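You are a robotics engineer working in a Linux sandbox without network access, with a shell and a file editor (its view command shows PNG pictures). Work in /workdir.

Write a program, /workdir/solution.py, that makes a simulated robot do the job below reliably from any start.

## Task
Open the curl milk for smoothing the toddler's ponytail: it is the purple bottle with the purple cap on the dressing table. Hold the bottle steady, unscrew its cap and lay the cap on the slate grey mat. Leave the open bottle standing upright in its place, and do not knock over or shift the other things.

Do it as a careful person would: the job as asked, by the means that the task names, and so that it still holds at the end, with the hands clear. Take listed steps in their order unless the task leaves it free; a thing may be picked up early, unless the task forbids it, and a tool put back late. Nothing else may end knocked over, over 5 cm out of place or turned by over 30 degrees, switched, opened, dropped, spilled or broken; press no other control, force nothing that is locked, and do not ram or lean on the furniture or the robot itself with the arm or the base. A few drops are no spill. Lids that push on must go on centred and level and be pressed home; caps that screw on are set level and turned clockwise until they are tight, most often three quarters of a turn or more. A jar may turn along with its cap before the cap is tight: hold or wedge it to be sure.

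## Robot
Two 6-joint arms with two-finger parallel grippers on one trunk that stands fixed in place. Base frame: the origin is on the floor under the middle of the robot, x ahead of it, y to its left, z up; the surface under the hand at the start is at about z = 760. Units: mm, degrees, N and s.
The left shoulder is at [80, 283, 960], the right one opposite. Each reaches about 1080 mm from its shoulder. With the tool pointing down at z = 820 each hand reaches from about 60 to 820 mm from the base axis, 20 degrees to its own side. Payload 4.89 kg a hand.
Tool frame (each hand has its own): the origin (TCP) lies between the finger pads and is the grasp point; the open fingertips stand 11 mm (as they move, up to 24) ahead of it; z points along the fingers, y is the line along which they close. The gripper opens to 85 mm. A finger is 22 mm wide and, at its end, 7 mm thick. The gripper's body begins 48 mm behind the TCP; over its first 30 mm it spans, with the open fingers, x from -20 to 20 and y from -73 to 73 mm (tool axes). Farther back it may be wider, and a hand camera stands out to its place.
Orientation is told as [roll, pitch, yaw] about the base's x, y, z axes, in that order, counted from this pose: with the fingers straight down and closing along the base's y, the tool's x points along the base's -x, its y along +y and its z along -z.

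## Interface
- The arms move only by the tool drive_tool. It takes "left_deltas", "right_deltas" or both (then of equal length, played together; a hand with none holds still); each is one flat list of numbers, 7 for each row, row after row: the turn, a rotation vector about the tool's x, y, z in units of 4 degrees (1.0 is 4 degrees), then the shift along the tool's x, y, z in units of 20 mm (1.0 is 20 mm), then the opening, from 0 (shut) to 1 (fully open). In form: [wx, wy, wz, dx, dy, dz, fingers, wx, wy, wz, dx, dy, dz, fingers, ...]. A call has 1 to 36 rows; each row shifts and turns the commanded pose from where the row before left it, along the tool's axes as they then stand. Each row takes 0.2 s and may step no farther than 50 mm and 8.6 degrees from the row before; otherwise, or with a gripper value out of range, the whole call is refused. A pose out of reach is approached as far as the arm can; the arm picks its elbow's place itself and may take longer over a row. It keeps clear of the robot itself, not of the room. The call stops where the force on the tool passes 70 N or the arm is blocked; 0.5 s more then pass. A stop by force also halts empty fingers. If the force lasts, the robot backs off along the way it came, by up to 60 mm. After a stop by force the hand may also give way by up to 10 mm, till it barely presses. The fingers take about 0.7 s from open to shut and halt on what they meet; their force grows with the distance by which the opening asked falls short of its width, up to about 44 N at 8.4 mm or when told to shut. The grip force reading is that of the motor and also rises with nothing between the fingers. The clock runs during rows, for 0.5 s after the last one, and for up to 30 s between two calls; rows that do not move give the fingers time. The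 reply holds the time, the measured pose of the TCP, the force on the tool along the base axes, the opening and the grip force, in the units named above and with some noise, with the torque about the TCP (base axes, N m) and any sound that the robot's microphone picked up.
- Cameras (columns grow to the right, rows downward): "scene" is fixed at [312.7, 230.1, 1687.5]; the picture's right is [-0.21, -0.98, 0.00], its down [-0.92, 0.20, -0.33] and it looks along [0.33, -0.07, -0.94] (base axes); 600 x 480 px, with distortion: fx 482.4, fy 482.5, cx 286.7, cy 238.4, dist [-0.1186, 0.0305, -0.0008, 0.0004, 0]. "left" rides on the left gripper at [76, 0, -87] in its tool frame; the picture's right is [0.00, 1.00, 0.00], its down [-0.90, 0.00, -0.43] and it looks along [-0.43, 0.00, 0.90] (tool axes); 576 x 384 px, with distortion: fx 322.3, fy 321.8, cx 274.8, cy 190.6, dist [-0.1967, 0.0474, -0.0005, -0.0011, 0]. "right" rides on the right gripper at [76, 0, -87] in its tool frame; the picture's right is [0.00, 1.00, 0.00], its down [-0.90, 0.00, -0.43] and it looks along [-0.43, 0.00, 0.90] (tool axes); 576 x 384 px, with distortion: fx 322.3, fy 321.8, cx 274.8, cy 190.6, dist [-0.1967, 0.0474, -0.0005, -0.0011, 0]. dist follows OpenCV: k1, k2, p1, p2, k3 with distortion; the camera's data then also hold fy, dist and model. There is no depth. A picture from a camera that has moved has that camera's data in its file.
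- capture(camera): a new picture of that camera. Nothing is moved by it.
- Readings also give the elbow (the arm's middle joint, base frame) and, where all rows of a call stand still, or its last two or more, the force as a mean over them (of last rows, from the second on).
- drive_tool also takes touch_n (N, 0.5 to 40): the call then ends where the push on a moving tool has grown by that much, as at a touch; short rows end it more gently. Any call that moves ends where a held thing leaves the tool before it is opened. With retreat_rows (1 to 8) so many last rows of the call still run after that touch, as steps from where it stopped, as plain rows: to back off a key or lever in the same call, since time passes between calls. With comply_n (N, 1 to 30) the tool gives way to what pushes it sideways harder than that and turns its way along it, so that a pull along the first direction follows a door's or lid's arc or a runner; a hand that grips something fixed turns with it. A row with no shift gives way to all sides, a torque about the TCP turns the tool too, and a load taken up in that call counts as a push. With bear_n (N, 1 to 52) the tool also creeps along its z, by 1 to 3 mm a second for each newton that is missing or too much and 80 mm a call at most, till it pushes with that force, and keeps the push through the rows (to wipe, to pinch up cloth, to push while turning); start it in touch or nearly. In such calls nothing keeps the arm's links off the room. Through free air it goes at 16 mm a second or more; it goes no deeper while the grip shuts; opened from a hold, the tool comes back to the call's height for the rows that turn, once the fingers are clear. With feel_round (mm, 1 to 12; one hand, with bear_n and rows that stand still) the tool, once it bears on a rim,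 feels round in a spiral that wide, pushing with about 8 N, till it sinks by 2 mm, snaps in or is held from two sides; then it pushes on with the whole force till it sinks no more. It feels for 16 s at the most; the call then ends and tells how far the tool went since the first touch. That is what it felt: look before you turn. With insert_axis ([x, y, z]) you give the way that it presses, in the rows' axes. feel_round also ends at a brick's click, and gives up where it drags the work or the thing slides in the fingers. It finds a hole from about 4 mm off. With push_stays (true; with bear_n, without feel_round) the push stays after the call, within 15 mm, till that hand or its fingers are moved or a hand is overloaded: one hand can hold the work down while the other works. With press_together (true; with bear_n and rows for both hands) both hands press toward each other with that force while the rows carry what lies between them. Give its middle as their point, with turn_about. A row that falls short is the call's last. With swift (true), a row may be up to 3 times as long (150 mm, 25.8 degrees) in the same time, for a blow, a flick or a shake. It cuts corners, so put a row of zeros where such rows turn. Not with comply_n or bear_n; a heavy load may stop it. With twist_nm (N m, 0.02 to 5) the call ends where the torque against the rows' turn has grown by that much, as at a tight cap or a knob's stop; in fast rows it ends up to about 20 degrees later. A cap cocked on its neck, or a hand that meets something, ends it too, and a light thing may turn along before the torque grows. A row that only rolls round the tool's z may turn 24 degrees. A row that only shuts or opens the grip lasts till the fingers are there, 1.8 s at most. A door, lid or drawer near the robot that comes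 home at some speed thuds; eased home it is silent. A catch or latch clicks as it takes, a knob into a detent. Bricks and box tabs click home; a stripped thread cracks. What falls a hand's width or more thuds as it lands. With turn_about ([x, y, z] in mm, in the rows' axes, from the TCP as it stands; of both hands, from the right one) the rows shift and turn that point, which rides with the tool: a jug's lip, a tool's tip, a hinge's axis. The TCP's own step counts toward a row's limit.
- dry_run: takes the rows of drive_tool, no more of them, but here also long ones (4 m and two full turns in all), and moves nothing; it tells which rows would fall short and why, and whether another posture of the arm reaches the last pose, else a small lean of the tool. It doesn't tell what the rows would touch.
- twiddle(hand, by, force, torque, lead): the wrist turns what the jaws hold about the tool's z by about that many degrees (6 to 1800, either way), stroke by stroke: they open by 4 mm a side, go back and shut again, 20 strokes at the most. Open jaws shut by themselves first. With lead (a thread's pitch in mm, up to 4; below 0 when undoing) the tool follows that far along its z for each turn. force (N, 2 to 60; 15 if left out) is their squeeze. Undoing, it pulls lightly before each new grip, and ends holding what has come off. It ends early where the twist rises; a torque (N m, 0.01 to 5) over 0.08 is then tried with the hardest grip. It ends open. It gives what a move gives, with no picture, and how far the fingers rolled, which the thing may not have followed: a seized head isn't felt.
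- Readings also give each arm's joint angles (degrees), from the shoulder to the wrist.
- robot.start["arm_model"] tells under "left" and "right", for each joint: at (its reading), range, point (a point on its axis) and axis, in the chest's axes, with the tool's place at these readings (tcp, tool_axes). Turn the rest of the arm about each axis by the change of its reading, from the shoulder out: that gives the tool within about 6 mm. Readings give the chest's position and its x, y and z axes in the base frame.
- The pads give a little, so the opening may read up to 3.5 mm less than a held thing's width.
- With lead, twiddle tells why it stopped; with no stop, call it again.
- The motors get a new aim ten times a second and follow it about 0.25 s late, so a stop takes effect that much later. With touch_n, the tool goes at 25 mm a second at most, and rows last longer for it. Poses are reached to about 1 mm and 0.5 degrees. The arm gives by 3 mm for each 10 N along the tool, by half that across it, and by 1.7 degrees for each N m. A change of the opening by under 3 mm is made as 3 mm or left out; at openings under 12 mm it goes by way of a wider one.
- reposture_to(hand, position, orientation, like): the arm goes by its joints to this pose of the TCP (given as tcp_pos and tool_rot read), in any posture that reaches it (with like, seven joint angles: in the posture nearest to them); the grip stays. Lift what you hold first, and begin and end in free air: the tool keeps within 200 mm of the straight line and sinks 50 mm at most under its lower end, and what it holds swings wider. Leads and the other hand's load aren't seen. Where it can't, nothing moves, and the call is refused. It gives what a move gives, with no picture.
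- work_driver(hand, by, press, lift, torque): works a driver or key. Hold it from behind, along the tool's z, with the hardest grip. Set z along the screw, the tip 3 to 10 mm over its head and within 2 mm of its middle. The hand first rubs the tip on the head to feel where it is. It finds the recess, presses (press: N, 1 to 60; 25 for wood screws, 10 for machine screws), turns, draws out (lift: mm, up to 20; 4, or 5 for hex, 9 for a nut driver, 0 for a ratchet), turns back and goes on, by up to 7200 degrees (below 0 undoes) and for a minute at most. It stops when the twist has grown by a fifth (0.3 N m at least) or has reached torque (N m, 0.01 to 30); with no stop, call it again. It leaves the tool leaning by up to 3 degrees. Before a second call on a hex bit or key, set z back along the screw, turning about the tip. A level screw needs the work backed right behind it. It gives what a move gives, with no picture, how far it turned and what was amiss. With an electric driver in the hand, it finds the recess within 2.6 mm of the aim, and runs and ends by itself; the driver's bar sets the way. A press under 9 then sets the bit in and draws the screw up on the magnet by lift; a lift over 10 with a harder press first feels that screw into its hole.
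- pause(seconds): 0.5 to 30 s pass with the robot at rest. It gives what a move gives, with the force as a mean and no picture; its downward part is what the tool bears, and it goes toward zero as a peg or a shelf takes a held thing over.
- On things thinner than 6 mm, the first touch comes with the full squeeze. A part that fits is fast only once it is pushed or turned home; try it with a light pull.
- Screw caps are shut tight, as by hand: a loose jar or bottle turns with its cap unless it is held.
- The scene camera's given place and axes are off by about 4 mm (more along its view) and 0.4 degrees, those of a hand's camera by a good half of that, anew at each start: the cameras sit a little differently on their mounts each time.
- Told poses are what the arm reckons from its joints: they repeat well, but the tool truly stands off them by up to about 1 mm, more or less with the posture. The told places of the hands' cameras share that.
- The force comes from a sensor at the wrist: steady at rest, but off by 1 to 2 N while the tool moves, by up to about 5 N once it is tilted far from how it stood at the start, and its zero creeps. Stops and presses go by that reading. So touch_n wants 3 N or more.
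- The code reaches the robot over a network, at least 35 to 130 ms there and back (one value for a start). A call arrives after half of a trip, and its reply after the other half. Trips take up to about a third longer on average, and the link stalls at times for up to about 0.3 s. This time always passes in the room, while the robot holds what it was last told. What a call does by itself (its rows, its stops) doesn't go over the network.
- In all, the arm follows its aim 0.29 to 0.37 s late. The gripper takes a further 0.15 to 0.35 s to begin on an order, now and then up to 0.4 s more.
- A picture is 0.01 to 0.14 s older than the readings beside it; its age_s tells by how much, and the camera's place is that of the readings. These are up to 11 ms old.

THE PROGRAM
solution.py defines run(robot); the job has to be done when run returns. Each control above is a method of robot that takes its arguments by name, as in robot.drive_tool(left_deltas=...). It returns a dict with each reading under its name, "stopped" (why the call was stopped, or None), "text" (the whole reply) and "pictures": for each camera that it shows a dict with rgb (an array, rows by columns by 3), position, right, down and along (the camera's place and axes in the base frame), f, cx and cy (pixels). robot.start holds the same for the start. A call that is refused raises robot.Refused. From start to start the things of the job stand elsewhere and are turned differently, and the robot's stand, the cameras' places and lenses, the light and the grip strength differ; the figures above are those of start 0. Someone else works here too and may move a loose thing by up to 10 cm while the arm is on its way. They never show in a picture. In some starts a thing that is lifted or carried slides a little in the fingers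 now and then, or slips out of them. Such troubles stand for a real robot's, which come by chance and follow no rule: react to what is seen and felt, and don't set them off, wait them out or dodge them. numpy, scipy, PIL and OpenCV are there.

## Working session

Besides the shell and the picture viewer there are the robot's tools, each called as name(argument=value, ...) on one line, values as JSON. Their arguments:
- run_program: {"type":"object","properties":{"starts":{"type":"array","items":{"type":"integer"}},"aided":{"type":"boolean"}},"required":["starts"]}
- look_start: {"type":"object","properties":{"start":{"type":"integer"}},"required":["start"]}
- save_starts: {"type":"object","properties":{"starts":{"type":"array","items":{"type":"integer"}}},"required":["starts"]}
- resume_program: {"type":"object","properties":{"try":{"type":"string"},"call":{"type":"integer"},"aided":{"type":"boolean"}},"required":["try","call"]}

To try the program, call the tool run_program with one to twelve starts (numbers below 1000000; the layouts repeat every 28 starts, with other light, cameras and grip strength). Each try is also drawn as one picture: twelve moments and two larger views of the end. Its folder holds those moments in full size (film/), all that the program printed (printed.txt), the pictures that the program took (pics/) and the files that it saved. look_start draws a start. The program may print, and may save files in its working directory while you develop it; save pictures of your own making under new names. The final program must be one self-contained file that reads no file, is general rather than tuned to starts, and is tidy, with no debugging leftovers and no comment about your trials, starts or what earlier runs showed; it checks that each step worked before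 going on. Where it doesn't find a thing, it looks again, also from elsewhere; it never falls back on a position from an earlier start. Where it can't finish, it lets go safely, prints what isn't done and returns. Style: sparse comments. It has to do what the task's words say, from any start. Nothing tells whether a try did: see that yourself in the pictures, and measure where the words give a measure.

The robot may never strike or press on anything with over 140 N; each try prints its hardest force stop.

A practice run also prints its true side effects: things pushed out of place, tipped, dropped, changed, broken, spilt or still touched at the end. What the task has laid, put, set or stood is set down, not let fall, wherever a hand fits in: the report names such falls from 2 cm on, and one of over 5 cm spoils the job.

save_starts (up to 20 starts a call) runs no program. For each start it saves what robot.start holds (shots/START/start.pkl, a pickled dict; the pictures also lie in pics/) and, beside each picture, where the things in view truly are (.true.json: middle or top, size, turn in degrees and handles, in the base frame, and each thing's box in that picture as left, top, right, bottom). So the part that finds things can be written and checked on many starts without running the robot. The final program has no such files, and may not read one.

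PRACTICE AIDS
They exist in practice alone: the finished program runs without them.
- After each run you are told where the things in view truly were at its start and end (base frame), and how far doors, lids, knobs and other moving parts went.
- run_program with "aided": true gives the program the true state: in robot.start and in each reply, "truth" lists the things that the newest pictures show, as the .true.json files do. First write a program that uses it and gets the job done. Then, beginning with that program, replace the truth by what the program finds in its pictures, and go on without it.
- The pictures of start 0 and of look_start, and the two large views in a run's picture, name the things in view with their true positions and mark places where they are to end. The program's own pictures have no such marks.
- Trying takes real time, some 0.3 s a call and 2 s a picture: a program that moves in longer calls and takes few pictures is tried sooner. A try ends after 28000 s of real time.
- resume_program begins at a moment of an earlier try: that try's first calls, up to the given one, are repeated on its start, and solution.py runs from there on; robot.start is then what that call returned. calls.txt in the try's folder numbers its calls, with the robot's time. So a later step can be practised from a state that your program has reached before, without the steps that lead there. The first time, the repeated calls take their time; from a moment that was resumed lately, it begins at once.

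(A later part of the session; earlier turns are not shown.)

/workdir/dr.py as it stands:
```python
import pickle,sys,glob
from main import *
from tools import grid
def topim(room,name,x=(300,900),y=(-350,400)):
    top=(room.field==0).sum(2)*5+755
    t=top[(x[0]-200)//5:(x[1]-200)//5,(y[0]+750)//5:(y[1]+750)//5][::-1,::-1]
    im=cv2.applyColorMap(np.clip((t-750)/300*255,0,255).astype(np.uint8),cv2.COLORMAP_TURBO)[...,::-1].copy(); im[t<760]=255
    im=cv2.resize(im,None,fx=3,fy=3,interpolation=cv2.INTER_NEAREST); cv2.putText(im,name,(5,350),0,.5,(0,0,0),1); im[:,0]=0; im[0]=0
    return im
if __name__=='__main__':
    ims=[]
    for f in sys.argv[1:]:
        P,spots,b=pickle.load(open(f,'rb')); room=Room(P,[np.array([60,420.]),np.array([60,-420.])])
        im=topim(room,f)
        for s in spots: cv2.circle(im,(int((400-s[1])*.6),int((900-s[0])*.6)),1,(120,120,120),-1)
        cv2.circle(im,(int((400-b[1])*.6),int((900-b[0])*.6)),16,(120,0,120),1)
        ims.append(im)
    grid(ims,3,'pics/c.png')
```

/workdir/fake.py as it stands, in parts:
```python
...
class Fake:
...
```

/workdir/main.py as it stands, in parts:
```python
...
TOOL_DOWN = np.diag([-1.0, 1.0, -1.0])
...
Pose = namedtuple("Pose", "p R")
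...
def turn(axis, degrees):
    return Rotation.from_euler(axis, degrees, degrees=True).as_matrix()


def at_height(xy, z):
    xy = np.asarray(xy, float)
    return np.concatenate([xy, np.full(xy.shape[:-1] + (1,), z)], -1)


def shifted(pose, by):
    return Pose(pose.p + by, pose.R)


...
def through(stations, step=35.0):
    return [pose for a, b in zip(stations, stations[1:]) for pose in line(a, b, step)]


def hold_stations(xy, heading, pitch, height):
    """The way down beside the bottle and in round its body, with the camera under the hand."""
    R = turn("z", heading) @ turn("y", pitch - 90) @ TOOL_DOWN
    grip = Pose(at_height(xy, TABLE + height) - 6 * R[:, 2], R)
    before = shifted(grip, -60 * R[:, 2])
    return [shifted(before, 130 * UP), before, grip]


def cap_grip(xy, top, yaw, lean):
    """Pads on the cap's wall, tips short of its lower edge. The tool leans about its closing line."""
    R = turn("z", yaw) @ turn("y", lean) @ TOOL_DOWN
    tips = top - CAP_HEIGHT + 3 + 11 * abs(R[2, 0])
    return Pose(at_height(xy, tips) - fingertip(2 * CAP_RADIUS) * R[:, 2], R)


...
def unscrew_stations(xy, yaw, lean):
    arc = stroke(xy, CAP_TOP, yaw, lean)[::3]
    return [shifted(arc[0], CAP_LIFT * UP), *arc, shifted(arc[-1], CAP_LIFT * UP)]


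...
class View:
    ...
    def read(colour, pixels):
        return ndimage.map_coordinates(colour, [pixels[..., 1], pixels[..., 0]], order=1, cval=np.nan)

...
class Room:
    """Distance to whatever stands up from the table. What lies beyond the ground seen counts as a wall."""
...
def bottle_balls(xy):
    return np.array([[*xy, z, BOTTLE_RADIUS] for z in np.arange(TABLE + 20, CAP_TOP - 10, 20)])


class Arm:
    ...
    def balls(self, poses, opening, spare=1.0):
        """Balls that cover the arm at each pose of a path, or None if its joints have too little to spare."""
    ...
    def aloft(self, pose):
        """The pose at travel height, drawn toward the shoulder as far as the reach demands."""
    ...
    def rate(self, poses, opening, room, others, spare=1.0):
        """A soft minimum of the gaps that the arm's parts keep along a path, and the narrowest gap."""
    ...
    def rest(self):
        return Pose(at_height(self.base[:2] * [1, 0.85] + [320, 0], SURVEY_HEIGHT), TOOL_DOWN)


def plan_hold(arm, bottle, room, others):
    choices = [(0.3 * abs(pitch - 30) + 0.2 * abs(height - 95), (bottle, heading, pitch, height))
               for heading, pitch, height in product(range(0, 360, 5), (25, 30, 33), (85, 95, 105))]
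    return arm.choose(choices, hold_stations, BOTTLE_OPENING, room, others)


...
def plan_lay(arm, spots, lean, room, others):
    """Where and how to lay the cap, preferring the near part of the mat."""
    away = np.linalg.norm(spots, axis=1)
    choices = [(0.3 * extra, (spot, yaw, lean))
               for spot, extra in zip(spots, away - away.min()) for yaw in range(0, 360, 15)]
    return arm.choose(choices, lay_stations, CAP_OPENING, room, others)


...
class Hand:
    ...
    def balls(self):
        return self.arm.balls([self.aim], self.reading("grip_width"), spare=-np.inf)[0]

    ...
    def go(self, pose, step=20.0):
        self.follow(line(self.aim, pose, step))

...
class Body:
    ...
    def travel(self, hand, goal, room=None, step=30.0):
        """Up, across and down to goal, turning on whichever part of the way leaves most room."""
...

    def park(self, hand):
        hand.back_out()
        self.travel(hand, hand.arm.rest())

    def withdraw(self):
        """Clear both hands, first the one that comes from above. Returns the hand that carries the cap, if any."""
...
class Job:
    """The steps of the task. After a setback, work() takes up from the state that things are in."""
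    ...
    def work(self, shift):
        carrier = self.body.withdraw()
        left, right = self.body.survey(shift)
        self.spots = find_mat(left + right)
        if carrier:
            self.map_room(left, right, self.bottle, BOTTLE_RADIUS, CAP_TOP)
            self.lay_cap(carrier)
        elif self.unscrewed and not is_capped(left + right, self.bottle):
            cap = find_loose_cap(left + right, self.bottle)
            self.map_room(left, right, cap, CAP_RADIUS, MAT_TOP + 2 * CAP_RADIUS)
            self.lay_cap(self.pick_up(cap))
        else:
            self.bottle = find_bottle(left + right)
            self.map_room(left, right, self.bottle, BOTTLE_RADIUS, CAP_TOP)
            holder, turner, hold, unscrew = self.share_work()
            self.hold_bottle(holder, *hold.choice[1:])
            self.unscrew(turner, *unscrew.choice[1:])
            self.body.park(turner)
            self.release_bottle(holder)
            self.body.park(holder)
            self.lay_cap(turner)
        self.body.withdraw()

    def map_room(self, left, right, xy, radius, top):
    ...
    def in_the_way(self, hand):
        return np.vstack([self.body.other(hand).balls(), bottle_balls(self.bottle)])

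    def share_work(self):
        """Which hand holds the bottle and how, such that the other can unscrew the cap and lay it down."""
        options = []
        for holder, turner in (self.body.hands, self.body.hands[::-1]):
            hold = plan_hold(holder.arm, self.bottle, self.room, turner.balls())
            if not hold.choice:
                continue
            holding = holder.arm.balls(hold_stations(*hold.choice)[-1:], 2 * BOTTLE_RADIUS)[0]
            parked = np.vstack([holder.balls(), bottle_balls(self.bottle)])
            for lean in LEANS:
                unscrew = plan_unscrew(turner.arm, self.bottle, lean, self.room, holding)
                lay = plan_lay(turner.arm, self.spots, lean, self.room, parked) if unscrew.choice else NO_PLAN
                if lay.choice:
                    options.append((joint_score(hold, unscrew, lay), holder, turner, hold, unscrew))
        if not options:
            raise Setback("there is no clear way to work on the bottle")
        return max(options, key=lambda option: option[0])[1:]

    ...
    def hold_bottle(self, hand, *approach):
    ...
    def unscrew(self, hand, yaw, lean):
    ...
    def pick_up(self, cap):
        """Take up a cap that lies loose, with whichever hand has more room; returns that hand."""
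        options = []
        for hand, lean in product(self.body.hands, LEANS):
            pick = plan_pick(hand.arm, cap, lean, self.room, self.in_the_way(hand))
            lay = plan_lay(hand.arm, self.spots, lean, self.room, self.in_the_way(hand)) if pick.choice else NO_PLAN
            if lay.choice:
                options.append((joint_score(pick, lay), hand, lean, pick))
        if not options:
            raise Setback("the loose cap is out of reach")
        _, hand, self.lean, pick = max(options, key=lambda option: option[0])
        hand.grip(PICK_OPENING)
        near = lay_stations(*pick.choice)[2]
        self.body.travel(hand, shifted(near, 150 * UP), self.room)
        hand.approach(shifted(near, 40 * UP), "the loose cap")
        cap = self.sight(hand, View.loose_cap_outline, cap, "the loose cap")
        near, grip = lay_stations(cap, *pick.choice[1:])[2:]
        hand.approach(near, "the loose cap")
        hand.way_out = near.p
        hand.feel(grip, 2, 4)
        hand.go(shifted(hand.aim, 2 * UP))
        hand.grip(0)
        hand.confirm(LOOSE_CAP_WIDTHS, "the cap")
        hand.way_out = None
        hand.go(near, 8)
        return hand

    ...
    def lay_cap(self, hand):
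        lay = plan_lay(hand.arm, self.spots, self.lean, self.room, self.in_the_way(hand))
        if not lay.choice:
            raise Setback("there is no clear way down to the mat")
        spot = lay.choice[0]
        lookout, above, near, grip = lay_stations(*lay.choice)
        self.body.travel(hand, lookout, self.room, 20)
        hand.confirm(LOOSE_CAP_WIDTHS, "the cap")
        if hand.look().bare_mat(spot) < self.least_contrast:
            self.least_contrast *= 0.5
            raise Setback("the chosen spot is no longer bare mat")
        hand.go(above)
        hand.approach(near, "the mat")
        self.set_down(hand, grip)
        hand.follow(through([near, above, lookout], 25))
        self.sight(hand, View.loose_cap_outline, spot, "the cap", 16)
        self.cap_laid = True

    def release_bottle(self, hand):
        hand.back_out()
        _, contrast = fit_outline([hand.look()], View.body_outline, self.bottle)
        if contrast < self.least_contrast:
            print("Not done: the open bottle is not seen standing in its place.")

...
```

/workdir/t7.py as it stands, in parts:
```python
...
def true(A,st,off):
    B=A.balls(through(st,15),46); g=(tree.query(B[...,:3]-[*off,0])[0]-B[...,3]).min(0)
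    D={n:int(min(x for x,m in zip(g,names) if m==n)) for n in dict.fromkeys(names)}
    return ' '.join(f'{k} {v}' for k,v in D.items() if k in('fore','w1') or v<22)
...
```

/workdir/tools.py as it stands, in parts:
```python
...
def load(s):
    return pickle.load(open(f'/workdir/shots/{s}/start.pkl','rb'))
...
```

```bash
cd /workdir; grep -h -c SETBACK runs/008*/log.txt; for s in 152 161; do echo == $s; grep -v survey runs/008_start$s/log.txt | grep -v "^\* plan_" | cut -c1-190; done
```

```text
0
0
0
0
0
0
0
0
== 152
  2.8 withdraw.park.travel l 9 [ 380.2  357.2 1150.2] err [0.4 0.1 0.2] [0. 0. 0.] F [ 0.4 -0.8  0.1] w 85.1 0.1  
  6.8 withdraw.park.travel r 15 [ 379.4 -356.7 1149.7] err [-0.4  0.2 -0.3] [ 0.1 -0.1 -0.1] F [ 0.1  0.3 -0.3] w 85.1 0.0  
* find_mat (24, array([489.4, 168.1]))
* fit_outline bottle_outline 14 [735 140] [733.  143.3] d=3.9 c=0.56
* CHOSEN left hold 48 (315, 33, 105) unscrew 14 (70, -16)
  75.2 hold_bottle.travel l 19 [ 692.9  182.5 1029.9] err [-1.   0.1 -1. ] [ 0.2 -0.2  0. ] F [-0.1  1.6  2.1] w 85.1 0.1  
* fit_outline body_outline 1 [733.  143.3] [731.7 142.3] d=1.6 c=0.63
  78.2 hold_bottle.approach.feel l 9 [693.8 182.8 988.1] err [-0.1  0.4  0.5] [ 0.2 -0.2  0. ] F [-0.1  1.5  2. ] w 85.1 0.0  
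* fit_outline body_outline 1 [733.  143.3] [731. 143.] d=2.0 c=0.70
  81.1 hold_bottle.approach.feel l 9 [694.4 182.6 944. ] err [ 0.5  0.2 -0.3] [-0.5  0.2  0. ] F [0.3 1.4 1.8] w 85.1 0.1  
* fit_outline body_outline 1 [733.  143.3] [732.7 141.9] d=1.4 c=0.63
  84.0 hold_bottle.approach.feel l 9 [694.  182.8 900.6] err [ 0.1  0.4 -0.3] [ 0.1 -0.1 -0.3] F [0.  1.3 2.1] w 85.1 0.1  
* fit_outline body_outline 1 [733.  143.3] [733.4 140.9] d=2.4 c=0.58
  86.6 hold_bottle.approach.feel l 7 [711.7 161.7 884.4] err [-0.4 -0.5 -0.2] [ 0.  -0.2  0.4] F [-0.6  1.9  2. ] w 85.1 0.0  
* fit_outline body_outline 1 [733.4 140.9] [734.4 139.9] d=1.4 c=0.55
  88.9 hold_bottle.approach.feel l 6 [730.2 144.4 868.6] err [ 0.4 -0.1  0.3] [-0.1  0.3 -0.2] F [-0.7  1.4  2. ] w 85.1 0.2  
* fit_outline body_outline 1 [733.4 140.9] [734.  140.9] d=0.6 c=0.52
  91.0 hold_bottle.grip l 3 [730.1 144.5 868.5] err [-0.1  0.1 -0.1] [0. 0. 0.] F [-0.4  1.6  2. ] w 60.4 0.0  
  93.2 hold_bottle.grip l 3 [729.7 144.8 868.9] err [-0.4  0.3  0.4] [ 0.1  0.1 -0. ] F [0.2 1.9 4.5] w 49.2 25.5  
  99.8 unscrew.travel r 28 [ 725.6  140.  1006.1] err [-2.3  1.7  2.8] [-0.4  0.  -0.2] F [ 0.4 -0.5 -0.3] w 85.1 0.1  
  101.8 unscrew.grip r 3 [ 725.5  140.  1006.2] err [-0.1  0.   0.1] [0. 0. 0.] F [ 0.5 -0.5 -0.3] w 46.0 0.1  
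* fit_outline cap_outline 1 [733.4 140.9] [729.8 140.3] d=3.6 c=0.78
  103.1 unscrew.go r 1 [ 725.9  137.9 1003.3] err [-0.8 -0.2 -0. ] [ 0.   0.1 -0.2] F [ 0.6 -0.5 -0.7] w 46.0 0.1  
  106.3 unscrew.approach.feel r 11 [727.3 138.4 947.7] err [ 0.6  0.3 -0.6] [ 0.2 -0.1  0.1] F [ 0.2 -0.6 -0.7] w 46.0 0.1  
  108.3 unscrew.grip r 3 [727.  138.3 948.1] err [-0.3 -0.1  0.4] [-0.2 -0.1  0. ] F [-0.3  1.5 -1. ] w 31.5 26.0  
  112.5 unscrew r 16 [733.7 135.5 949.3] err [-0.8 -0.2  0.2] [-0.   0.3  0.1] F [ 1.1  0.  -0.1] w 31.5 25.8  
  114.0 unscrew.lift_cap.feel r 14 [733.9 135.8 949.3] err [ -0.6   0.1 -13.8] [0.1 0.3 0.2] F [ 0.5 -0.9  0. ] w 31.5 25.4 stopped in row 4 (right hand): TOUCH 
  115.1 unscrew.lift_cap.go r 1 [733.9 135.7 949.3] err [ 0.  -0.1  0.2] [-0.1 -0.   0. ] F [ 0.4 -0.4 -0.1] w 31.5 25.8  
  117.1 unscrew.lift_cap.grip r 3 [734.2 135.  949.3] err [ 0.3 -0.8  0.2] [-0.1 -0.   0. ] F [ 1.  -0.6  0.1] w 46.4 0.1  
  121.3 unscrew r 16 [726.2 138.6 948.6] err [-0.3 -0.1 -0.5] [-0.1  0.1 -0. ] F [ 1.  -0.8 -0.5] w 46.4 0.1  
  123.5 unscrew.grip r 3 [726.2 138.5 948.8] err [ 0.  -0.1  0.2] [0.1 0.  0. ] F [ 1.  -1.2 -0.2] w 31.2 25.9  
  127.7 unscrew r 16 [734.2 135.6 949.8] err [-0.5 -0.1 -0. ] [-0.1 -0.1  0.2] F [ 1.7 -1.  -0.1] w 31.2 25.7  
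  129.3 unscrew.lift_cap.feel r 14 [734.7 136.2 950.3] err [  0.    0.5 -13.5] [ 0.  -0.3  0.1] F [ 0.6 -1.5 -1.9] w 31.2 25.7 stopped in row 5 (right hand): TOUCH 
  130.5 unscrew.lift_cap.go r 1 [734.6 135.2 949.9] err [-0.1 -1.   0.1] [-0.1  0.   0. ] F [ 2.2  0.8 -0.5] w 31.2 25.4  
  132.5 unscrew.lift_cap.grip r 3 [734.7 135.3 949.8] err [ 0.  -0.9 -0. ] [ 0.4  0.2 -0.5] F [ 0.9 -1.   0.3] w 46.4 0.0  
  136.7 unscrew r 16 [726.6 138.2 949.9] err [-0.1 -0.5  0.1] [-0.1 -0.2  0.2] F [ 0.8 -0.7 -0.9] w 46.4 0.0  
  139.0 unscrew.grip r 3 [726.7 138.3 950. ] err [0.1 0.1 0.1] [-0.1 -0.  -0.1] F [ 0.5 -0.3 -0.6] w 31.2 25.8  
  143.2 unscrew r 16 [734.3 135.3 950.7] err [-0.5 -0.6  0.1] [-0.1 -0.   0. ] F [ 2.8 -0.3  2.7] w 31.2 25.6  
  145.1 unscrew.lift_cap.feel r 14 [734.7 135.6 951.8] err [ -0.1  -0.3 -12.8] [-0.  -0.   0.1] F [ 1.4 -0.5 -1.6] w 31.2 25.7 stopped in row 6 (right hand): TOUCH 
  146.2 unscrew.lift_cap.go r 1 [734.7 135.4 951.4] err [ 0.  -0.2  0.8] [-0.1 -0.   0. ] F [ 1.7 -0.9  1.2] w 31.2 25.6  
  148.2 unscrew.lift_cap.grip r 3 [734.6 136.3 951.3] err [-0.1  0.7  0.7] [-0.1 -0.   0. ] F [ 1.4 -0.9  0.2] w 46.4 0.0  
  152.4 unscrew r 16 [727.3 137.9 950.1] err [ 0.2 -1.2 -0.5] [-0.2  0.  -0.3] F [ 0.8 -0.4 -0.9] w 46.4 0.1  
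  154.4 unscrew.grip r 3 [727.4 138.1 950.3] err [0.1 0.2 0.2] [0. 0. 0.] F [ 0.9  0.6 -0.3] w 31.2 25.7  
  158.6 unscrew r 16 [734.1 136.  950.6] err [-1.  -0.3 -0.7] [0.4 0.2 0.1] F [ 1.8 -0.9 -0.3] w 31.2 25.8  
  162.3 unscrew.lift_cap.feel r 14 [734.7 136.  964.6] err [-0.4 -0.3 -0.7] [0.4 0.2 0.1] F [ 1.  -0.9 -0.5] w 31.2 25.7  
  164.5 unscrew.lift_cap.go r 6 [ 733.9  136.7 1006.3] err [-1.2  0.4 -0. ] [0.4 0.2 0.1] F [ 1.4 -0.4 -0.1] w 31.2 25.6  
  170.7 park.travel r 26 [ 377.1 -355.3 1151.4] err [-2.7  1.6  1.4] [ 0.2  0.3 -0.1] F [ 0.8  0.1 -0.3] w 31.2 25.7  
  172.7 release_bottle.back_out.grip l 3 [730.  143.7 870.8] err [0.  0.  1.2] [0. 0. 0.] F [0.2 1.2 1.2] w 56.4 0.0  
  174.9 release_bottle.back_out.grip l 3 [730.1 143.7 870.9] err [0.1 0.  0.1] [0. 0. 0.] F [0.1 1.4 1.4] w 78.5 0.0  
  177.5 release_bottle.back_out.go l 8 [694.6 180.7 900.3] err [ 0.3  0.7 -0.6] [ 0.  -0.   0.1] F [0.3 1.2 1.1] w 78.5 0.0  
* fit_outline body_outline 1 [733.4 140.9] [730.4 135.9] d=5.8 c=0.51
  183.2 park.travel l 23 [ 378.6  355.9 1149.3] err [-1.2 -1.2 -0.7] [0.  0.2 0. ] F [ 0.9 -0.3  0.3] w 78.5 0.0  
  190.4 lay_cap.travel r 30 [ 428.9  141.  1109.1] err [ 2.3  0.1 -0.9] [ 0.1 -0.1  0.4] F [ 0.1 -0.3 -0.6] w 31.2 25.1  
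* bare 0.98
  192.1 lay_cap.go r 3 [ 429.1  140.1 1109.1] err [ 2.5 -0.8 -0.9] [ 0.1 -0.1  0.5] F [ 0.1  0.9 -0.5] w 31.2 26.0  
  205.5 lay_cap.approach.feel r 58 [429.1 141.4 818.8] err [ 2.5  0.5 -3.5] [-0.  -0.1  0.5] F [-0.4  1.2  0.4] w 31.2 25.1  
  210.6 lay_cap.set_down.feel r 28 [429.2 141.5 790.6] err [ 2.6  0.6 10.3] [-0.  -0.1  0.5] F [-0.4  1.   0.7] w 31.2 25.8 stopped in row 23 (right hand): TOUCH 
  212.6 lay_cap.set_down.back_out.grip r 3 [429.2 141.5 790.6] err [0. 0. 0.] [0. 0. 0.] F [-0.2  1.3 -0.4] w 38.4 0.1  
  214.6 lay_cap.set_down.back_out.grip r 3 [429.2 141.5 790.6] err [0. 0. 0.] [0. 0. 0.] F [-0.3  1.2 -0.4] w 50.4 0.1  
  216.4 lay_cap.set_down.back_out.go r 4 [426.1 141.3 821.9] err [-0.5  0.4 -0.4] [ 0. -0. -0.] F [-0.5  0.6 -0.7] w 50.4 0.1  
  220.3 lay_cap r 15 [ 426.9  140.5 1109.5] err [ 0.3 -0.4 -0.5] [ 0.2 -0.1  0. ] F [ 0.2  0.3 -0.2] w 50.4 0.0  
* fit_outline loose_cap_outline 1 [425 135] [428.7 136. ] d=3.8 c=0.79
  222.5 withdraw.park.travel l 5 [ 379.3  357.1 1150.5] err [-0.5  0.   0.5] [0.  0.2 0. ] F [ 0.1 -0.5  0.1] w 78.5 0.0  
  224.3 withdraw.grip l 3 [ 379.3  357.1 1150.5] err [0. 0. 0.] [0. 0. 0.] F [ 0.2 -0.3  0.2] w 85.1 0.2  
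  229.4 withdraw.park.travel r 21 [ 381.  -356.9 1149.5] err [ 1.2  0.  -0.5] [-0.4  0.1 -0.1] F [ 0.2 -0.2 -0.1] w 50.4 0.1  
  231.6 withdraw.grip r 3 [ 381.  -356.8 1149.5] err [0.  0.1 0. ] [0. 0. 0.] F [ 0.2 -0.1  0. ] w 85.1 0.0  
== 161
  3.5 withdraw.park.travel l 13 [ 379.5  357.1 1150.2] err [-0.6  0.1  0.2] [0.  0.1 0. ] F [ 0.3 -0.5 -0.3] w 85.2 0.1  
  7.0 withdraw.park.travel r 13 [ 380.5 -357.1 1150. ] err [ 0.4 -0.1  0. ] [0. 0. 0.] F [-0.2  0.4  0.5] w 85.2 0.1  
* find_mat (26, array([546.7, 151.2]))
* fit_outline bottle_outline 12 [ 710 -250] [ 700.3 -240. ] d=13.9 c=0.61
* CHOSEN right hold 55 (100, 33, 95) unscrew 24 (300, -24)
  73.4 hold_bottle.travel r 23 [ 710.5 -295.7 1020.1] err [ 0.6 -1.2 -0.8] [ 0.  -0.2  0. ] F [-0.4  0.9 -1. ] w 85.2 0.1  
* fit_outline body_outline 1 [ 700.3 -240. ] [ 700.  -242.1] d=2.1 c=0.70
  76.2 hold_bottle.approach.feel r 9 [ 710.1 -294.8  977.8] err [ 0.2 -0.3  0.2] [ 0.  -0.2  0. ] F [-0.2  0.5 -0.9] w 85.2 0.0  
* fit_outline body_outline 1 [ 700.3 -240. ] [ 700.  -241.4] d=1.4 c=0.70
  79.0 hold_bottle.approach.feel r 9 [ 709.8 -293.7  934.5] err [-0.1  0.8  0.2] [-0.3  0.3  0.1] F [-0.8  1.1 -1.3] w 85.2 0.1  
* fit_outline body_outline 1 [ 700.3 -240. ] [ 699.3 -239.1] d=1.3 c=0.76
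  81.9 hold_bottle.approach.feel r 9 [ 710.4 -294.3  891.3] err [0.5 0.2 0.4] [ 0.3  0.2 -0. ] F [ 0.   0.3 -1.5] w 85.2 0.0  
* fit_outline body_outline 1 [ 700.3 -240. ] [ 698.6 -235.9] d=4.4 c=0.78
  84.3 hold_bottle.approach.feel r 7 [ 703.5 -266.5  874.4] err [-0.3 -0.9 -0.2] [-0.2 -0.1 -0.1] F [-0.8  0.5 -1.4] w 85.2 0.0  
* fit_outline body_outline 1 [ 698.6 -235.9] [ 698.6 -237.6] d=1.7 c=0.73
  86.7 hold_bottle.approach.feel r 7 [ 699.9 -239.8  857.6] err [ 0.4  1.1 -0.7] [ 0.2  0.1 -0.1] F [-0.2 -0.5 -1.3] w 85.2 0.0  
* fit_outline body_outline 1 [ 698.6 -235.9] [ 698.6 -237.6] d=1.7 c=0.60
  88.7 hold_bottle.grip r 3 [ 699.9 -239.8  857.7] err [0.  0.  0.1] [ 0.  -0.   0.1] F [-0.2 -0.1 -1. ] w 60.4 0.0  
  90.6 hold_bottle.grip r 3 [ 699.9 -240.   857.9] err [ 0.  -0.2  0.2] [-0.   0.1 -0. ] F [-0.5 -0.4 -1.1] w 48.8 28.8  
  97.3 unscrew.travel l 29 [ 700.4 -227.  1003.6] err [-0.5  0.2 -0.1] [-0.1 -0.3  0. ] F [ 1.  -1.   1.1] w 85.2 0.0  
  99.4 unscrew.grip l 3 [ 700.2 -227.2 1003.6] err [-0.2 -0.2  0. ] [0. 0. 0.] F [ 0.9 -0.9  1.1] w 46.4 0.1  
* fit_outline cap_outline 1 [ 698.6 -235.9] [ 701.3 -238.9] d=4.0 c=0.67
  100.6 unscrew.go l 1 [ 702.1 -228.  1003.4] err [ 0.3  0.2 -0.3] [0.3 0.  0.1] F [ 0.4 -0.8  0.6] w 46.4 0.1  
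  103.7 unscrew.approach.feel l 11 [ 702.  -228.3  949.1] err [ 0.2 -0.1  0.4] [-0.3  0.1  0.1] F [ 0.6 -1.2  1.2] w 46.4 0.2  
  105.5 unscrew.grip l 3 [ 702.5 -228.2  949.6] err [0.5 0.1 0.5] [ 0.   0.1 -0. ] F [ 3.  -0.8  1.1] w 31.3 28.7  
  109.7 unscrew l 16 [ 690.3 -235.5  950.7] err [-1.1 -0.8  1.2] [ 0.1 -0.2 -0. ] F [-5.2 -0.6  1.1] w 31.3 28.9  
  111.1 unscrew.lift_cap.feel l 14 [ 690.9 -235.   950.9] err [ -0.5  -0.3 -12.6] [ 0.3 -0.5 -0. ] F [-2.6  0.2 -0.4] w 31.3 29.3 stopped in row 4 (left hand): TOUCH 
  112.2 unscrew.lift_cap.go l 1 [ 690.9 -235.   950.9] err [0.  0.  1.4] [-0.1  0.1 -0. ] F [-3.3 -0.4  1.4] w 31.3 28.7  
  114.1 unscrew.lift_cap.grip l 3 [ 692.  -234.9  949.8] err [1.1 0.1 0.3] [-0.3  0.5 -0. ] F [-0.4  0.6  0.6] w 46.4 0.0  
  118.2 unscrew l 16 [ 701.6 -228.7  948.4] err [-0.7  0.4 -1.1] [0.1 0.1 0.1] F [ 0.7 -0.7  1.1] w 46.4 0.0  
  120.3 unscrew.grip l 3 [ 702.8 -228.2  949. ] err [1.2 0.5 0.6] [ 0.   0.2 -0.1] F [ 3.9 -0.7  1.5] w 31.6 28.8  
  124.4 unscrew l 16 [ 692.6 -236.1  950.2] err [ 0.5 -0.4 -0. ] [ 0.  -0.3 -0.2] F [-2.5  2.2 -0.1] w 31.6 28.4  
  125.8 unscrew.lift_cap.feel l 14 [ 692.6 -236.1  950.5] err [  0.5  -0.4 -13.7] [ 0.1 -0.2 -0.1] F [-1.3  1.6 -1.8] w 31.6 28.7 stopped in row 4 (left hand): TOUCH 
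  126.9 unscrew.lift_cap.go l 1 [ 692.5 -236.   950.5] err [-0.1  0.1  0.3] [-0.1  0.  -0. ] F [-1.2  1.9 -0.5] w 31.6 29.0  
  128.8 unscrew.lift_cap.grip l 3 [ 692.5 -236.1  950.4] err [-0.1  0.   0.2] [-0.1  0.  -0. ] F [-0.6  1.5  0.6] w 46.4 0.1  
  132.9 unscrew l 16 [ 702.6 -228.6  950.4] err [-0.6  0.6  0.2] [-0.1  0.3 -0. ] F [ 0.9 -0.9  0.8] w 46.4 0.1  
  134.8 unscrew.grip l 3 [ 703.2 -228.6  950.9] err [0.6 0.  0.5] [ 0.2  0.  -0.1] F [ 3.4 -0.7  0.7] w 31.3 28.5  
  138.9 unscrew l 16 [ 692.6 -236.   951.8] err [-0.2 -0.2  0.8] [-0.1 -0.4  0.3] F [-2.7  3.1  2.7] w 31.3 28.5  
  140.6 unscrew.lift_cap.feel l 14 [ 693.1 -235.9  952.3] err [  0.3  -0.1 -12.7] [-0.2 -0.5  0.3] F [-1.2  1.9 -1. ] w 31.3 28.6 stopped in row 6 (left hand): TOUCH 
  141.7 unscrew.lift_cap.go l 1 [ 693.7 -236.   952.1] err [ 0.6 -0.1  1.1] [ 0.2 -0.  -0. ] F [-3.5  3.1  1.9] w 31.3 28.8  
  143.6 unscrew.lift_cap.grip l 3 [ 693.7 -236.   952.1] err [ 0.6 -0.1  1.1] [0.5 0.3 0. ] F [-0.4  1.5  0.1] w 46.4 0.0  
  147.7 unscrew l 16 [ 703.3 -229.   949.9] err [-0.7  0.2 -1.1] [-0.2  0.1 -0.1] F [ 1.2 -0.8  0.6] w 46.4 0.1  
  149.6 unscrew.grip l 3 [ 703.5 -229.2  950.6] err [ 0.2 -0.2  0.7] [-0.   0.2 -0.1] F [ 3.7 -0.3  1.3] w 31.6 28.5  
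  153.7 unscrew l 16 [ 693.9 -236.   952.4] err [ 0.3 -0.3  0.7] [ 0.  -0.2  0. ] F [-2.6  2.4  0.4] w 31.6 28.6  
  157.4 unscrew.lift_cap.feel l 14 [ 694.4 -235.8  965.9] err [ 0.8 -0.1  0.2] [ 0.1 -0.1  0.1] F [-0.2  1.3  0. ] w 31.6 28.4  
  159.5 unscrew.lift_cap.go l 6 [ 694.5 -235.9 1006.7] err [ 0.9 -0.2 -0. ] [ 0.1 -0.1  0.1] F [-0.7  1.4  0. ] w 31.6 28.7  
  166.4 park.travel l 30 [ 381.   356.4 1150.9] err [ 0.9 -0.6  0.9] [-0.1 -0.1 -0.1] F [ 0.6 -0.3  0.3] w 31.3 28.8  
  168.3 release_bottle.back_out.grip r 3 [ 701.6 -239.2  859.3] err [ 0.1 -0.1  1.1] [0. 0. 0.] F [-0.2  0.3 -1. ] w 56.4 0.0  
  170.2 release_bottle.back_out.grip r 3 [ 701.6 -239.2  859.3] err [0. 0. 0.] [0. 0. 0.] F [-0.2  0.1 -0.9] w 78.4 0.0  
  172.7 release_bottle.back_out.go r 8 [ 708.3 -290.6  891.1] err [ 0.1 -0.2  0.2] [ 0.  0. -0.] F [-0.6  0.6 -0.5] w 78.4 0.0  
* fit_outline body_outline 1 [ 698.6 -235.9] [ 700.6 -235.6] d=2.0 c=0.72
  179.3 park.travel r 28 [ 379.9 -356.9 1151.3] err [-0.2  0.1  1.3] [ 0.1 -0.   0.1] F [ 0.   0.4 -0.4] w 78.4 0.1  
  183.8 lay_cap.travel l 17 [ 479.   126.6 1110.8] err [0.4 0.2 0.8] [ 0.1  0.1 -0.2] F [0.5 0.5 0.7] w 31.3 29.2  
* bare 0.98
  185.6 lay_cap.go l 4 [ 478.6  126.5 1110.9] err [-0.   0.1  0.9] [-0.1  0.2 -0.2] F [0.3 1.  1.4] w 31.3 28.8  
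  198.8 lay_cap.approach.feel l 58 [478.7 126.4 824.9] err [0.1 0.  2.2] [-0.1  0.2 -0.2] F [0.4 0.7 1.1] w 31.3 28.5  
  204.2 lay_cap.set_down.feel l 28 [478.9 125.9 791.2] err [ 0.3 -0.5 10.5] [-0.1  0.2 -0.2] F [0.6 0.6 1.4] w 31.3 28.5 stopped in row 25 (left hand): TOUCH 
  206.5 lay_cap.set_down.back_out.grip l 3 [478.9 125.9 791.2] err [0. 0. 0.] [0. 0. 0.] F [0.2 0.8 1.1] w 38.4 0.0  
  208.4 lay_cap.set_down.back_out.grip l 3 [478.9 125.9 791.2] err [0. 0. 0.] [0. 0. 0.] F [0.3 0.6 1. ] w 50.3 0.1  
  210.1 lay_cap.set_down.back_out.go l 4 [478.9 126.5 822.1] err [ 0.3  0.1 -0.6] [-0.1 -0.1  0. ] F [0.8 0.6 0.7] w 50.3 0.1  
  214.2 lay_cap l 16 [ 479.2  127.9 1110.5] err [0.6 1.5 0.5] [ 0.4 -0.1  0. ] F [0.4 0.3 0. ] w 50.3 0.1  
* fit_outline loose_cap_outline 1 [485 120] [484.6 119.3] d=0.8 c=0.77
  216.2 withdraw.park.travel r 5 [ 380.1 -357.1 1150.1] err [ 0.  -0.1  0.1] [0.1 0.  0. ] F [0.3 0.9 0.6] w 78.4 0.1  
  218.1 withdraw.grip r 3 [ 380.1 -357.1 1150. ] err [ 0.   0.  -0.1] [0. 0. 0.] F [0.  1.  0.8] w 85.2 0.1  
  221.6 withdraw.park.travel l 13 [ 380.3  356.6 1150.6] err [ 0.2 -0.4  0.6] [-0.1 -0.2  0.1] F [0.  0.  0.2] w 50.3 0.0  
  223.7 withdraw.grip l 3 [ 380.3  356.6 1150.6] err [0. 0. 0.] [0. 0. 0.] F [ 0.2  0.1 -0.1] w 85.2 0.0  
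```

View /workdir/runs/008_start161/film.png

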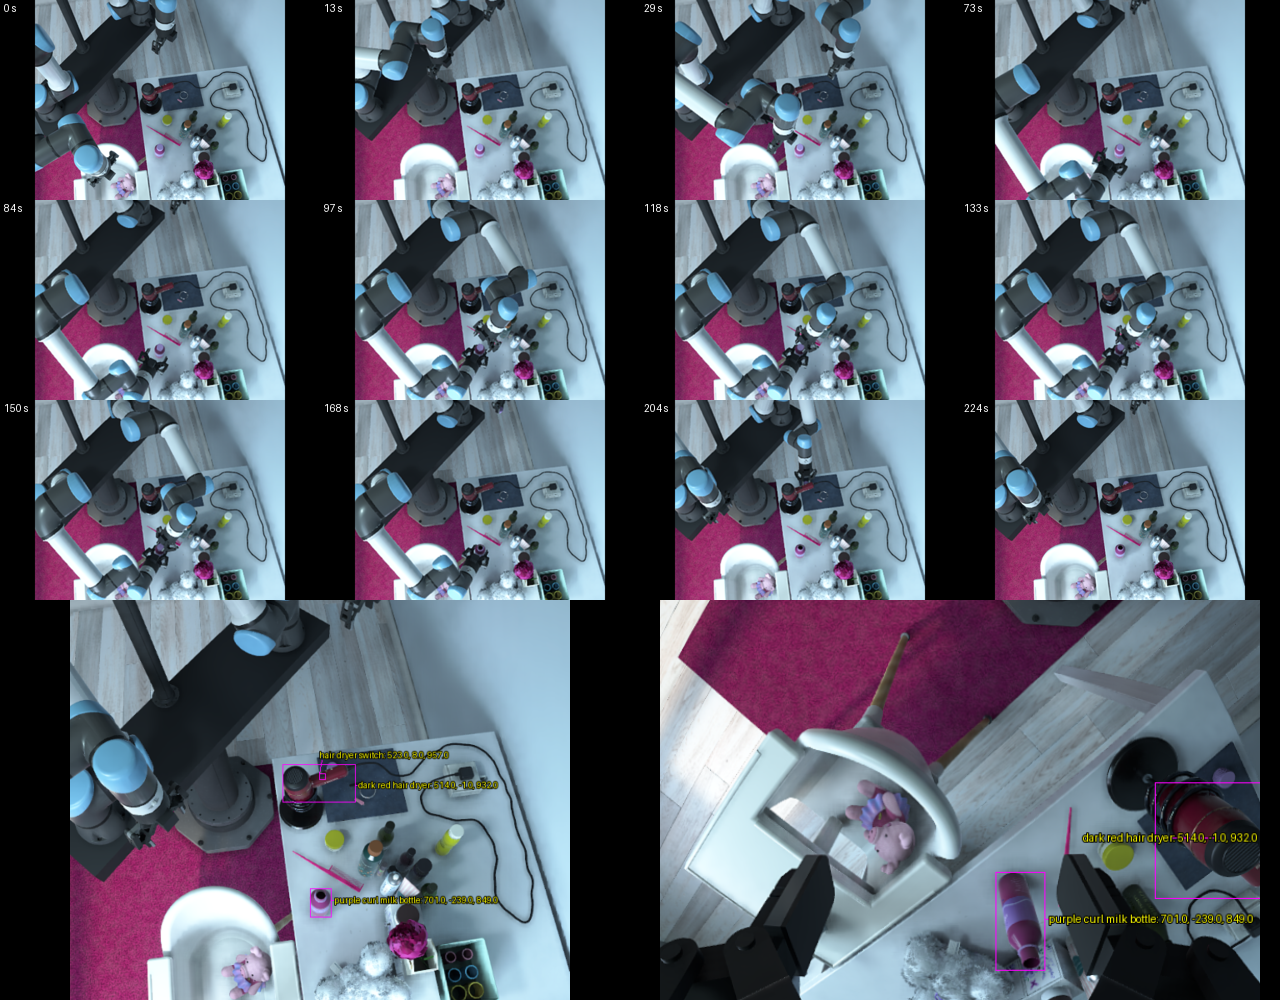

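```bash
cd /workdir && cp main.py main_v3.py && cat > t14.py <<'E'
import pickle,sys,glob,numpy as np
import fake, main as M
from t7 import true
np.set_printoptions(suppress=True,precision=0,linewidth=200)
def mk(k,mid):
    def lay_stations(xy,yaw,lean,surface=M.MAT_TOP):
        grip=M.cap_grip(xy,surface+M.CAP_HEIGHT,yaw,lean)
        look=M.Pose(M.at_height((grip.p+k*grip.R[:,2])[:2],M.TRAVEL_HEIGHT),M.turn('z',yaw)@M.TOOL_DOWN)
        if mid<0: return [look,M.Pose(look.p,grip.R),M.shifted(grip,30*M.UP),grip]
        return [look,M.shifted(look,-mid*M.UP),M.shifted(grip,30*M.UP),grip]
    return lay_stations
fs=[f for f in sorted(glob.glob('cl/*_0.pkl')+glob.glob('runs/0[0-9][7-9]*/room0.pkl')) if pickle.load(open(f,'rb'))[2][1]>0]
for f in fs[int(sys.argv[1])::2]:
    P,spots,b=pickle.load(open(f,'rb')); print(f,b)
    off=(35,35) if b[1]>155 else (0,0)
    J=M.Job(fake.Fake(0)); B=J.body; B.withdraw(); H,T=B.hands
    room=M.Room(P,[h.arm.base for h in B.hands])
    hold=M.plan_hold(H.arm,b,room,T.balls()); hb=H.arm.balls(M.hold_stations(*hold.choice)[-1:],52)[0]
    for name,ob,k,mid in (('parked',H.balls(),0,-1),('hold',hb,0,0),('hold',hb,100,0),('hold',hb,200,0),('hold',hb,100,100)):
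        M.lay_stations=mk(k,mid)
        l=max((M.plan_lay(T.arm,spots,lean,room,np.vstack([ob,M.bottle_balls(b)])) for lean in (16,-16,24,-24)),key=lambda p:p.score)
        print('   ',name,k,mid,f'{l.score:.0f}/{l.gap:.0f}',l.choice, true(T.arm,M.lay_stations(*l.choice),off) if l.choice else '',flush=True)
E
(python t14.py 0 > a.txt 2>&1 & python t14.py 1 > b.txt 2>&1; wait); cat a.txt b.txt
```

```text
cl/005_start7_0.pkl [745. 161.]
    parked 0 -1 -1/15 (array([455, 150]), 255, -24) fore 11 w1 13
    hold 0 0 -8/9 (array([455, 150]), 75, 16) fore -1 w1 7 lnk 16
    hold 100 0 -4/11 (array([455, 150]), 270, -24) fore 11 w1 10
    hold 200 0 -4/10 (array([455, 165]), 285, -24) fore 13 w1 10
    hold 100 100 -2/10 (array([455, 165]), 105, 24) fore 13 w1 10
cl/006_start104_0.pkl [700. 112.]
    parked 0 -1 3/20 (array([425, 135]), 255, -24) fore 13 w1 14
    hold 0 0 -3/12 (array([425, 120]), 75, 16) fore 5 w1 14 lnk 20
    hold 100 0 1/14 (array([425, 120]), 285, -24) fore 12 w1 8
    hold 200 0 2/19 (array([425, 135]), 285, -24) fore 15 w1 8
    hold 100 100 4/19 (array([425, 135]), 285, -24) fore 15 w1 8
runs/007_start119/room0.pkl [746. 161.]
    parked 0 -1 -0/15 (array([455, 165]), 255, -16) fore 6 w1 16
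    hold 0 0 -6/8 (array([455, 165]), 45, 16) fore 8 w1 18 lnk 8
    hold 100 0 -4/14 (array([455, 165]), 60, 16) fore 8 w1 17 lnk 12
    hold 200 0 -2/11 (array([455, 165]), 285, -24) fore 13 w1 10
    hold 100 100 1/11 (array([455, 165]), 105, 24) fore 13 w1 10
runs/007_start130/room0.pkl [727.  82.]
    parked 0 -1 3/20 (array([425, 135]), 255, -24) fore 13 w1 14
    hold 0 0 -18/1 (array([425, 135]), 0, 16) fore 5 w1 1 w3 8 lnk 5 palm 20
    hold 100 0 -inf/-inf None 
    hold 200 0 -12/1 (array([425, 120]), 75, 16) fore 5 w1 14 kn 14 lnk 5
    hold 100 100 -9/7 (array([425, 120]), 75, 16) fore 5 w1 14 kn 16 lnk 7
runs/008_start140/room0.pkl [707. 117.]
    parked 0 -1 3/20 (array([425, 135]), 255, -24) fore 13 w1 14
    hold 0 0 -4/12 (array([425, 120]), 75, 16) fore 5 w1 14 lnk 20
    hold 100 0 0/16 (array([425, 120]), 270, -24) fore 10 w1 9
    hold 200 0 1/15 (array([425, 135]), 285, -24) fore 15 w1 8
    hold 100 100 3/15 (array([425, 135]), 105, 24) fore 15 w1 8
runs/008_start152/room0.pkl [733. 143.]
    parked 0 -1 4/20 (array([425, 135]), 255, -24) fore 13 w1 14
    hold 0 0 -7/6 (array([425, 120]), 75, 16) fore 5 w1 14 lnk 20
    hold 100 0 -5/10 (array([425, 120]), 75, 16) fore 5 w1 14 kn 20 lnk 13
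    hold 200 0 -2/13 (array([425, 120]), 285, -24) fore 12 w1 8 pad 13 kn 19
    hold 100 100 -0/13 (array([425, 120]), 285, -24) fore 12 w1 8
cl/006_start102_0.pkl [727.  86.]
    parked 0 -1 -4/9 (array([425, 120]), 270, -16) fore 0 w1 4
    hold 0 0 -34/1 (array([500,  45]), 150, -24) fore 88 w1 3 w2 6 w3 7 pad 0 kn 2 lnk 9 palm 12
    hold 100 0 -inf/-inf None 
    hold 200 0 -12/1 (array([425, 120]), 270, -16) fore 0 w1 4 kn 17 lnk 18
    hold 100 100 -10/9 (array([425, 120]), 90, 16) fore 0 w1 4 kn 20 lnk 20 cam 18
runs/007_start116/room0.pkl [733.  79.]
    parked 0 -1 3/20 (array([425, 135]), 255, -24) fore 13 w1 14
    hold 0 0 -20/0 (array([425, 135]), 0, 16) fore 5 w1 1 w3 8 lnk 5 palm 20
    hold 100 0 -inf/-inf None 
    hold 200 0 -18/2 (array([440, 120]), 285, -16) fore -6 w1 -2 pad 16 lnk 15
    hold 100 100 -9/6 (array([425, 120]), 90, 16) fore 0 w1 4 kn 20 lnk 20 cam 18
runs/007_start124/room0.pkl [734. 147.]
    parked 0 -1 3/20 (array([425, 135]), 255, -24) fore 13 w1 14
    hold 0 0 -7/7 (array([425, 120]), 75, 16) fore 5 w1 14 lnk 20
    hold 100 0 -5/8 (array([425, 120]), 90, 24) fore 10 w1 9
    hold 200 0 -3/13 (array([425, 120]), 285, -24) fore 12 w1 8 pad 13 kn 19
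    hold 100 100 -0/15 (array([425, 135]), 105, 24) fore 15 w1 8
runs/007_start132/room0.pkl [701. 111.]
    parked 0 -1 3/20 (array([425, 135]), 255, -24) fore 13 w1 14
    hold 0 0 -3/13 (array([425, 120]), 255, -16) fore 5 w1 14 lnk 20
    hold 100 0 1/18 (array([425, 120]), 270, -24) fore 10 w1 9
    hold 200 0 2/15 (array([425, 135]), 285, -24) fore 15 w1 8
    hold 100 100 3/15 (array([425, 135]), 285, -24) fore 15 w1 8
runs/008_start144/room0.pkl [730.  78.]
    parked 0 -1 2/20 (array([425, 135]), 255, -24) fore 13 w1 14
    hold 0 0 -inf/-inf None 
    hold 100 0 -inf/-inf None 
    hold 200 0 -18/2 (array([440, 120]), 285, -16) fore -6 w1 -2 pad 16 lnk 15
    hold 100 100 -10/4 (array([425, 120]), 90, 16) fore 0 w1 4 kn 20 lnk 20 cam 18
runs/008_start158/room0.pkl [725.  83.]
    parked 0 -1 4/20 (array([425, 135]), 255, -24) fore 13 w1 14
    hold 0 0 -19/0 (array([425, 135]), 0, 16) fore 5 w1 1 w3 8 lnk 5 palm 20
    hold 100 0 -inf/-inf None 
    hold 200 0 -11/2 (array([425, 120]), 75, 16) fore 5 w1 14 kn 14 lnk 5
    hold 100 100 -8/7 (array([425, 120]), 75, 16) fore 5 w1 14 kn 16 lnk 7
```

```bash
cd /workdir && cat > t15.py <<'E'
import pickle,sys,glob,numpy as np
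import fake, main as M
np.set_printoptions(suppress=True,precision=0,linewidth=200)
fs=sorted(glob.glob('cl/*_0.pkl')+glob.glob('runs/0[0-9][7-9]*/room0.pkl'))
for f in fs[int(sys.argv[1])::2]:
    P,spots,b=pickle.load(open(f,'rb'))
    J=M.Job(fake.Fake(0)); B=J.body; B.withdraw()
    J.room=M.Room(P,[h.arm.base for h in B.hands]); J.spots=spots; J.bottle=b
    H,T,hold,uns=J.share_work()
    parked=M.plan_lay(T.arm,spots,uns.choice[2],J.room,J.in_the_way(T))
    st=M.hold_stations(*hold.choice); B.travel(H,st[0],J.room); H.go(st[1]); H.opening=52; H.go(st[2])
    held=M.plan_lay(T.arm,spots,uns.choice[2],J.room,J.in_the_way(T))
    out=f'{f[-22:]} {b} {H.name} parked {parked.score:.0f} held {held.score:.0f}'
    u=M.unscrew_stations(*uns.choice); rest=T.arm.rest()
    path=M.through([st[2],st[1],H.arm.aloft(st[1]),H.arm.rest()])
    for share in (0.35,0.5):
        p=u[-1].p+share*(rest.p-u[-1].p); w=T.arm.aloft(M.Pose(p,M.TOOL_DOWN))
        out+=f' | {w.p} {H.arm.rate(path,78,None,T.arm.balls([w],31)[0],-99)[1]:.0f} {T.arm.rate(M.through([u[-1],T.arm.aloft(u[-1]),w]),31,J.room,H.balls(),-99)[1]:.0f}'
    print(out,flush=True)
E
(python t15.py 0 > a.txt 2>&1 & python t15.py 1 > b.txt 2>&1; wait); cat a.txt b.txt | sort -k4
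```

```text
cl/006_start101_0.pkl [ 764. -128.] right parked 22 held 22 | [ 626.   42. 1110.] 81 66 | [ 569.  115. 1110.] 81 66
cl/005_start17_0.pkl [ 765. -131.] right parked 22 held 22 | [ 626.   40. 1110.] 81 66 | [ 569.  113. 1110.] 81 66
008_start157/room0.pkl [ 764. -133.] right parked 21 held 21 | [ 625.   39. 1110.] 81 66 | [ 569.  112. 1110.] 81 66
cl/006_start100_0.pkl [ 679. -154.] right parked 22 held 22 | [ 573.   26. 1110.] 73 76 | [ 528.  103. 1110.] 73 76
cl/006_start109_0.pkl [ 705. -162.] right parked 21 held 21 | [ 590.   20. 1110.] 71 68 | [ 541.   98. 1110.] 71 68
008_start165/room0.pkl [ 700. -169.] right parked 21 held 21 | [ 586.   16. 1110.] 71 70 | [ 539.   95. 1110.] 71 70
cl/006_start103_0.pkl [ 580. -169.] right parked 22 held 22 | [ 507.   18. 1110.] 71 80 | [ 478.   96. 1110.] 71 80
cl/006_start107_0.pkl [ 573. -172.] right parked 22 held 22 | [ 502.   15. 1110.] 71 74 | [ 474.   94. 1110.] 71 74
cl/006_start106_0.pkl [ 624. -184.] right parked 21 held 21 | [ 537.    7. 1110.] 71 77 | [ 501.   88. 1110.] 71 77
008_start146/room0.pkl [ 707. -187.] right parked 21 held 21 | [ 591.    3. 1110.] 81 69 | [ 542.   85. 1110.] 81 69
cl/006_start111_0.pkl [ 577. -198.] right parked 22 held 22 | [ 504.   -3. 1110.] 71 41 | [ 475.   80. 1110.] 71 41
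cl/006_start110_0.pkl [ 627. -220.] right parked 22 held 22 | [ 537.  -16. 1110.] 71 68 | [ 501.   70. 1110.] 71 68
cl/006_start108_0.pkl [ 601. -221.] right parked 22 held 22 | [ 520.  -18. 1110.] 71 50 | [ 488.   69. 1110.] 71 50
007_start136/room0.pkl [ 602. -221.] right parked 9 held 9 | [ 519.  -17. 1110.] 71 54 | [ 487.   69. 1110.] 71 54
cl/006_start105_0.pkl [ 699. -240.] right parked 20 held 20 | [ 581.  -30. 1110.] 71 65 | [ 535.   59. 1110.] 71 65
008_start161/room0.pkl [ 700. -240.] right parked 21 held 21 | [ 583.  -30. 1110.] 71 59 | [ 536.   60. 1110.] 71 59
007_start119/room0.pkl [746. 161.] left parked -0 held -7 | [ 618.  -24. 1110.] 81 77 | [ 563. -101. 1110.] 81 77
cl/005_start7_0.pkl [745. 161.] left parked -1 held -inf | [ 619.  -26. 1110.] 81 81 | [ 564. -103. 1110.] 81 81
cl/006_start102_0.pkl [727.  86.] left parked -4 held -inf | [ 608.  -72. 1110.] 63 90 | [ 556. -138. 1110.] 63 90
007_start124/room0.pkl [734. 147.] left parked 2 held -10 | [ 612.  -33. 1110.] 81 77 | [ 558. -108. 1110.] 81 77
008_start152/room0.pkl [733. 143.] left parked 2 held -9 | [ 611.  -35. 1110.] 81 77 | [ 558. -110. 1110.] 81 77
008_start144/room0.pkl [730.  78.] left parked 2 held -inf | [ 611.  -79. 1110.] 63 92 | [ 558. -143. 1110.] 63 92
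007_start132/room0.pkl [701. 111.] left parked 3 held -12 | [ 593.  -57. 1110.] 81 79 | [ 544. -126. 1110.] 81 79
cl/006_start104_0.pkl [700. 112.] left parked 3 held -7 | [ 591.  -54. 1110.] 81 75 | [ 543. -124. 1110.] 81 75
008_start140/room0.pkl [707. 117.] left parked 3 held -inf | [ 597.  -53. 1110.] 81 79 | [ 547. -123. 1110.] 81 79
007_start130/room0.pkl [727.  82.] left parked 3 held -inf | [ 610.  -76. 1110.] 63 89 | [ 557. -141. 1110.] 63 89
007_start116/room0.pkl [733.  79.] left parked 3 held -inf | [ 614.  -78. 1110.] 73 85 | [ 560. -142. 1110.] 73 85
008_start158/room0.pkl [725.  83.] left parked 4 held -inf | [ 609.  -75. 1110.] 63 92 | [ 556. -140. 1110.] 63 92
```

```bash
cd /workdir && python - <<'E'
s=open('main.py').read()
def rep(a,b):
    global s
    assert s.count(a)==1,a
    s=s.replace(a,b)
rep('''            holder, turner, hold, unscrew = self.share_work()
            self.hold_bottle(holder, *hold.choice[1:])
            self.unscrew(turner, *unscrew.choice[1:])
            self.body.park(turner)
            self.release_bottle(holder)
            self.body.park(holder)
            self.lay_cap(turner)
        self.body.withdraw()
''','''            self.open_bottle(*self.share_work())
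        self.body.withdraw()

    def open_bottle(self, holder, turner, hold, unscrew, lay):
        self.hold_bottle(holder, *hold.choice[1:])
        self.unscrew(turner, *unscrew.choice[1:])
        if self.way_to_mat(turner, self.lean).score > lay.score - 3:
            self.lay_cap(turner)
            self.release_bottle(holder)
        else:
            # The holding arm narrows the way to the mat, so it leaves first.
            self.body.stand_by(turner)
            self.release_bottle(holder)
            self.body.park(holder)
            self.lay_cap(turner)
''')
rep('''    def share_work(self):
''','''    def way_to_mat(self, hand, lean):
        return plan_lay(hand.arm, self.spots, lean, self.room, self.in_the_way(hand))

    def share_work(self):
''')
rep('''            parked = np.vstack([holder.balls(), bottle_balls(self.bottle)])
''','')
rep("lay = plan_lay(turner.arm, self.spots, lean, self.room, parked) if","lay = self.way_to_mat(turner, lean) if")
rep("holder, turner, hold, unscrew))","holder, turner, hold, unscrew, lay))")
rep("lay = plan_lay(hand.arm, self.spots, lean, self.room, self.in_the_way(hand)) if pick","lay = self.way_to_mat(hand, lean) if pick")
rep("lay = plan_lay(hand.arm, self.spots, self.lean, self.room, self.in_the_way(hand))","lay = self.way_to_mat(hand, self.lean)")
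rep('''    def park(self, hand):
''','''    def stand_by(self, hand):
        """Make way for the other hand, staying over the table."""
        self.travel(hand, hand.arm.aloft(Pose((hand.aim.p + hand.arm.rest().p) / 2, TOOL_DOWN)), step=20)

    def park(self, hand):
''')
open('main.py','w').write(s)
E
python dr.py runs/007_start136/room0.pkl runs/008_start161/room0.pkl runs/008_start144/room0.pkl runs/008_start165/room0.pkl
```

```text
(no output)
```

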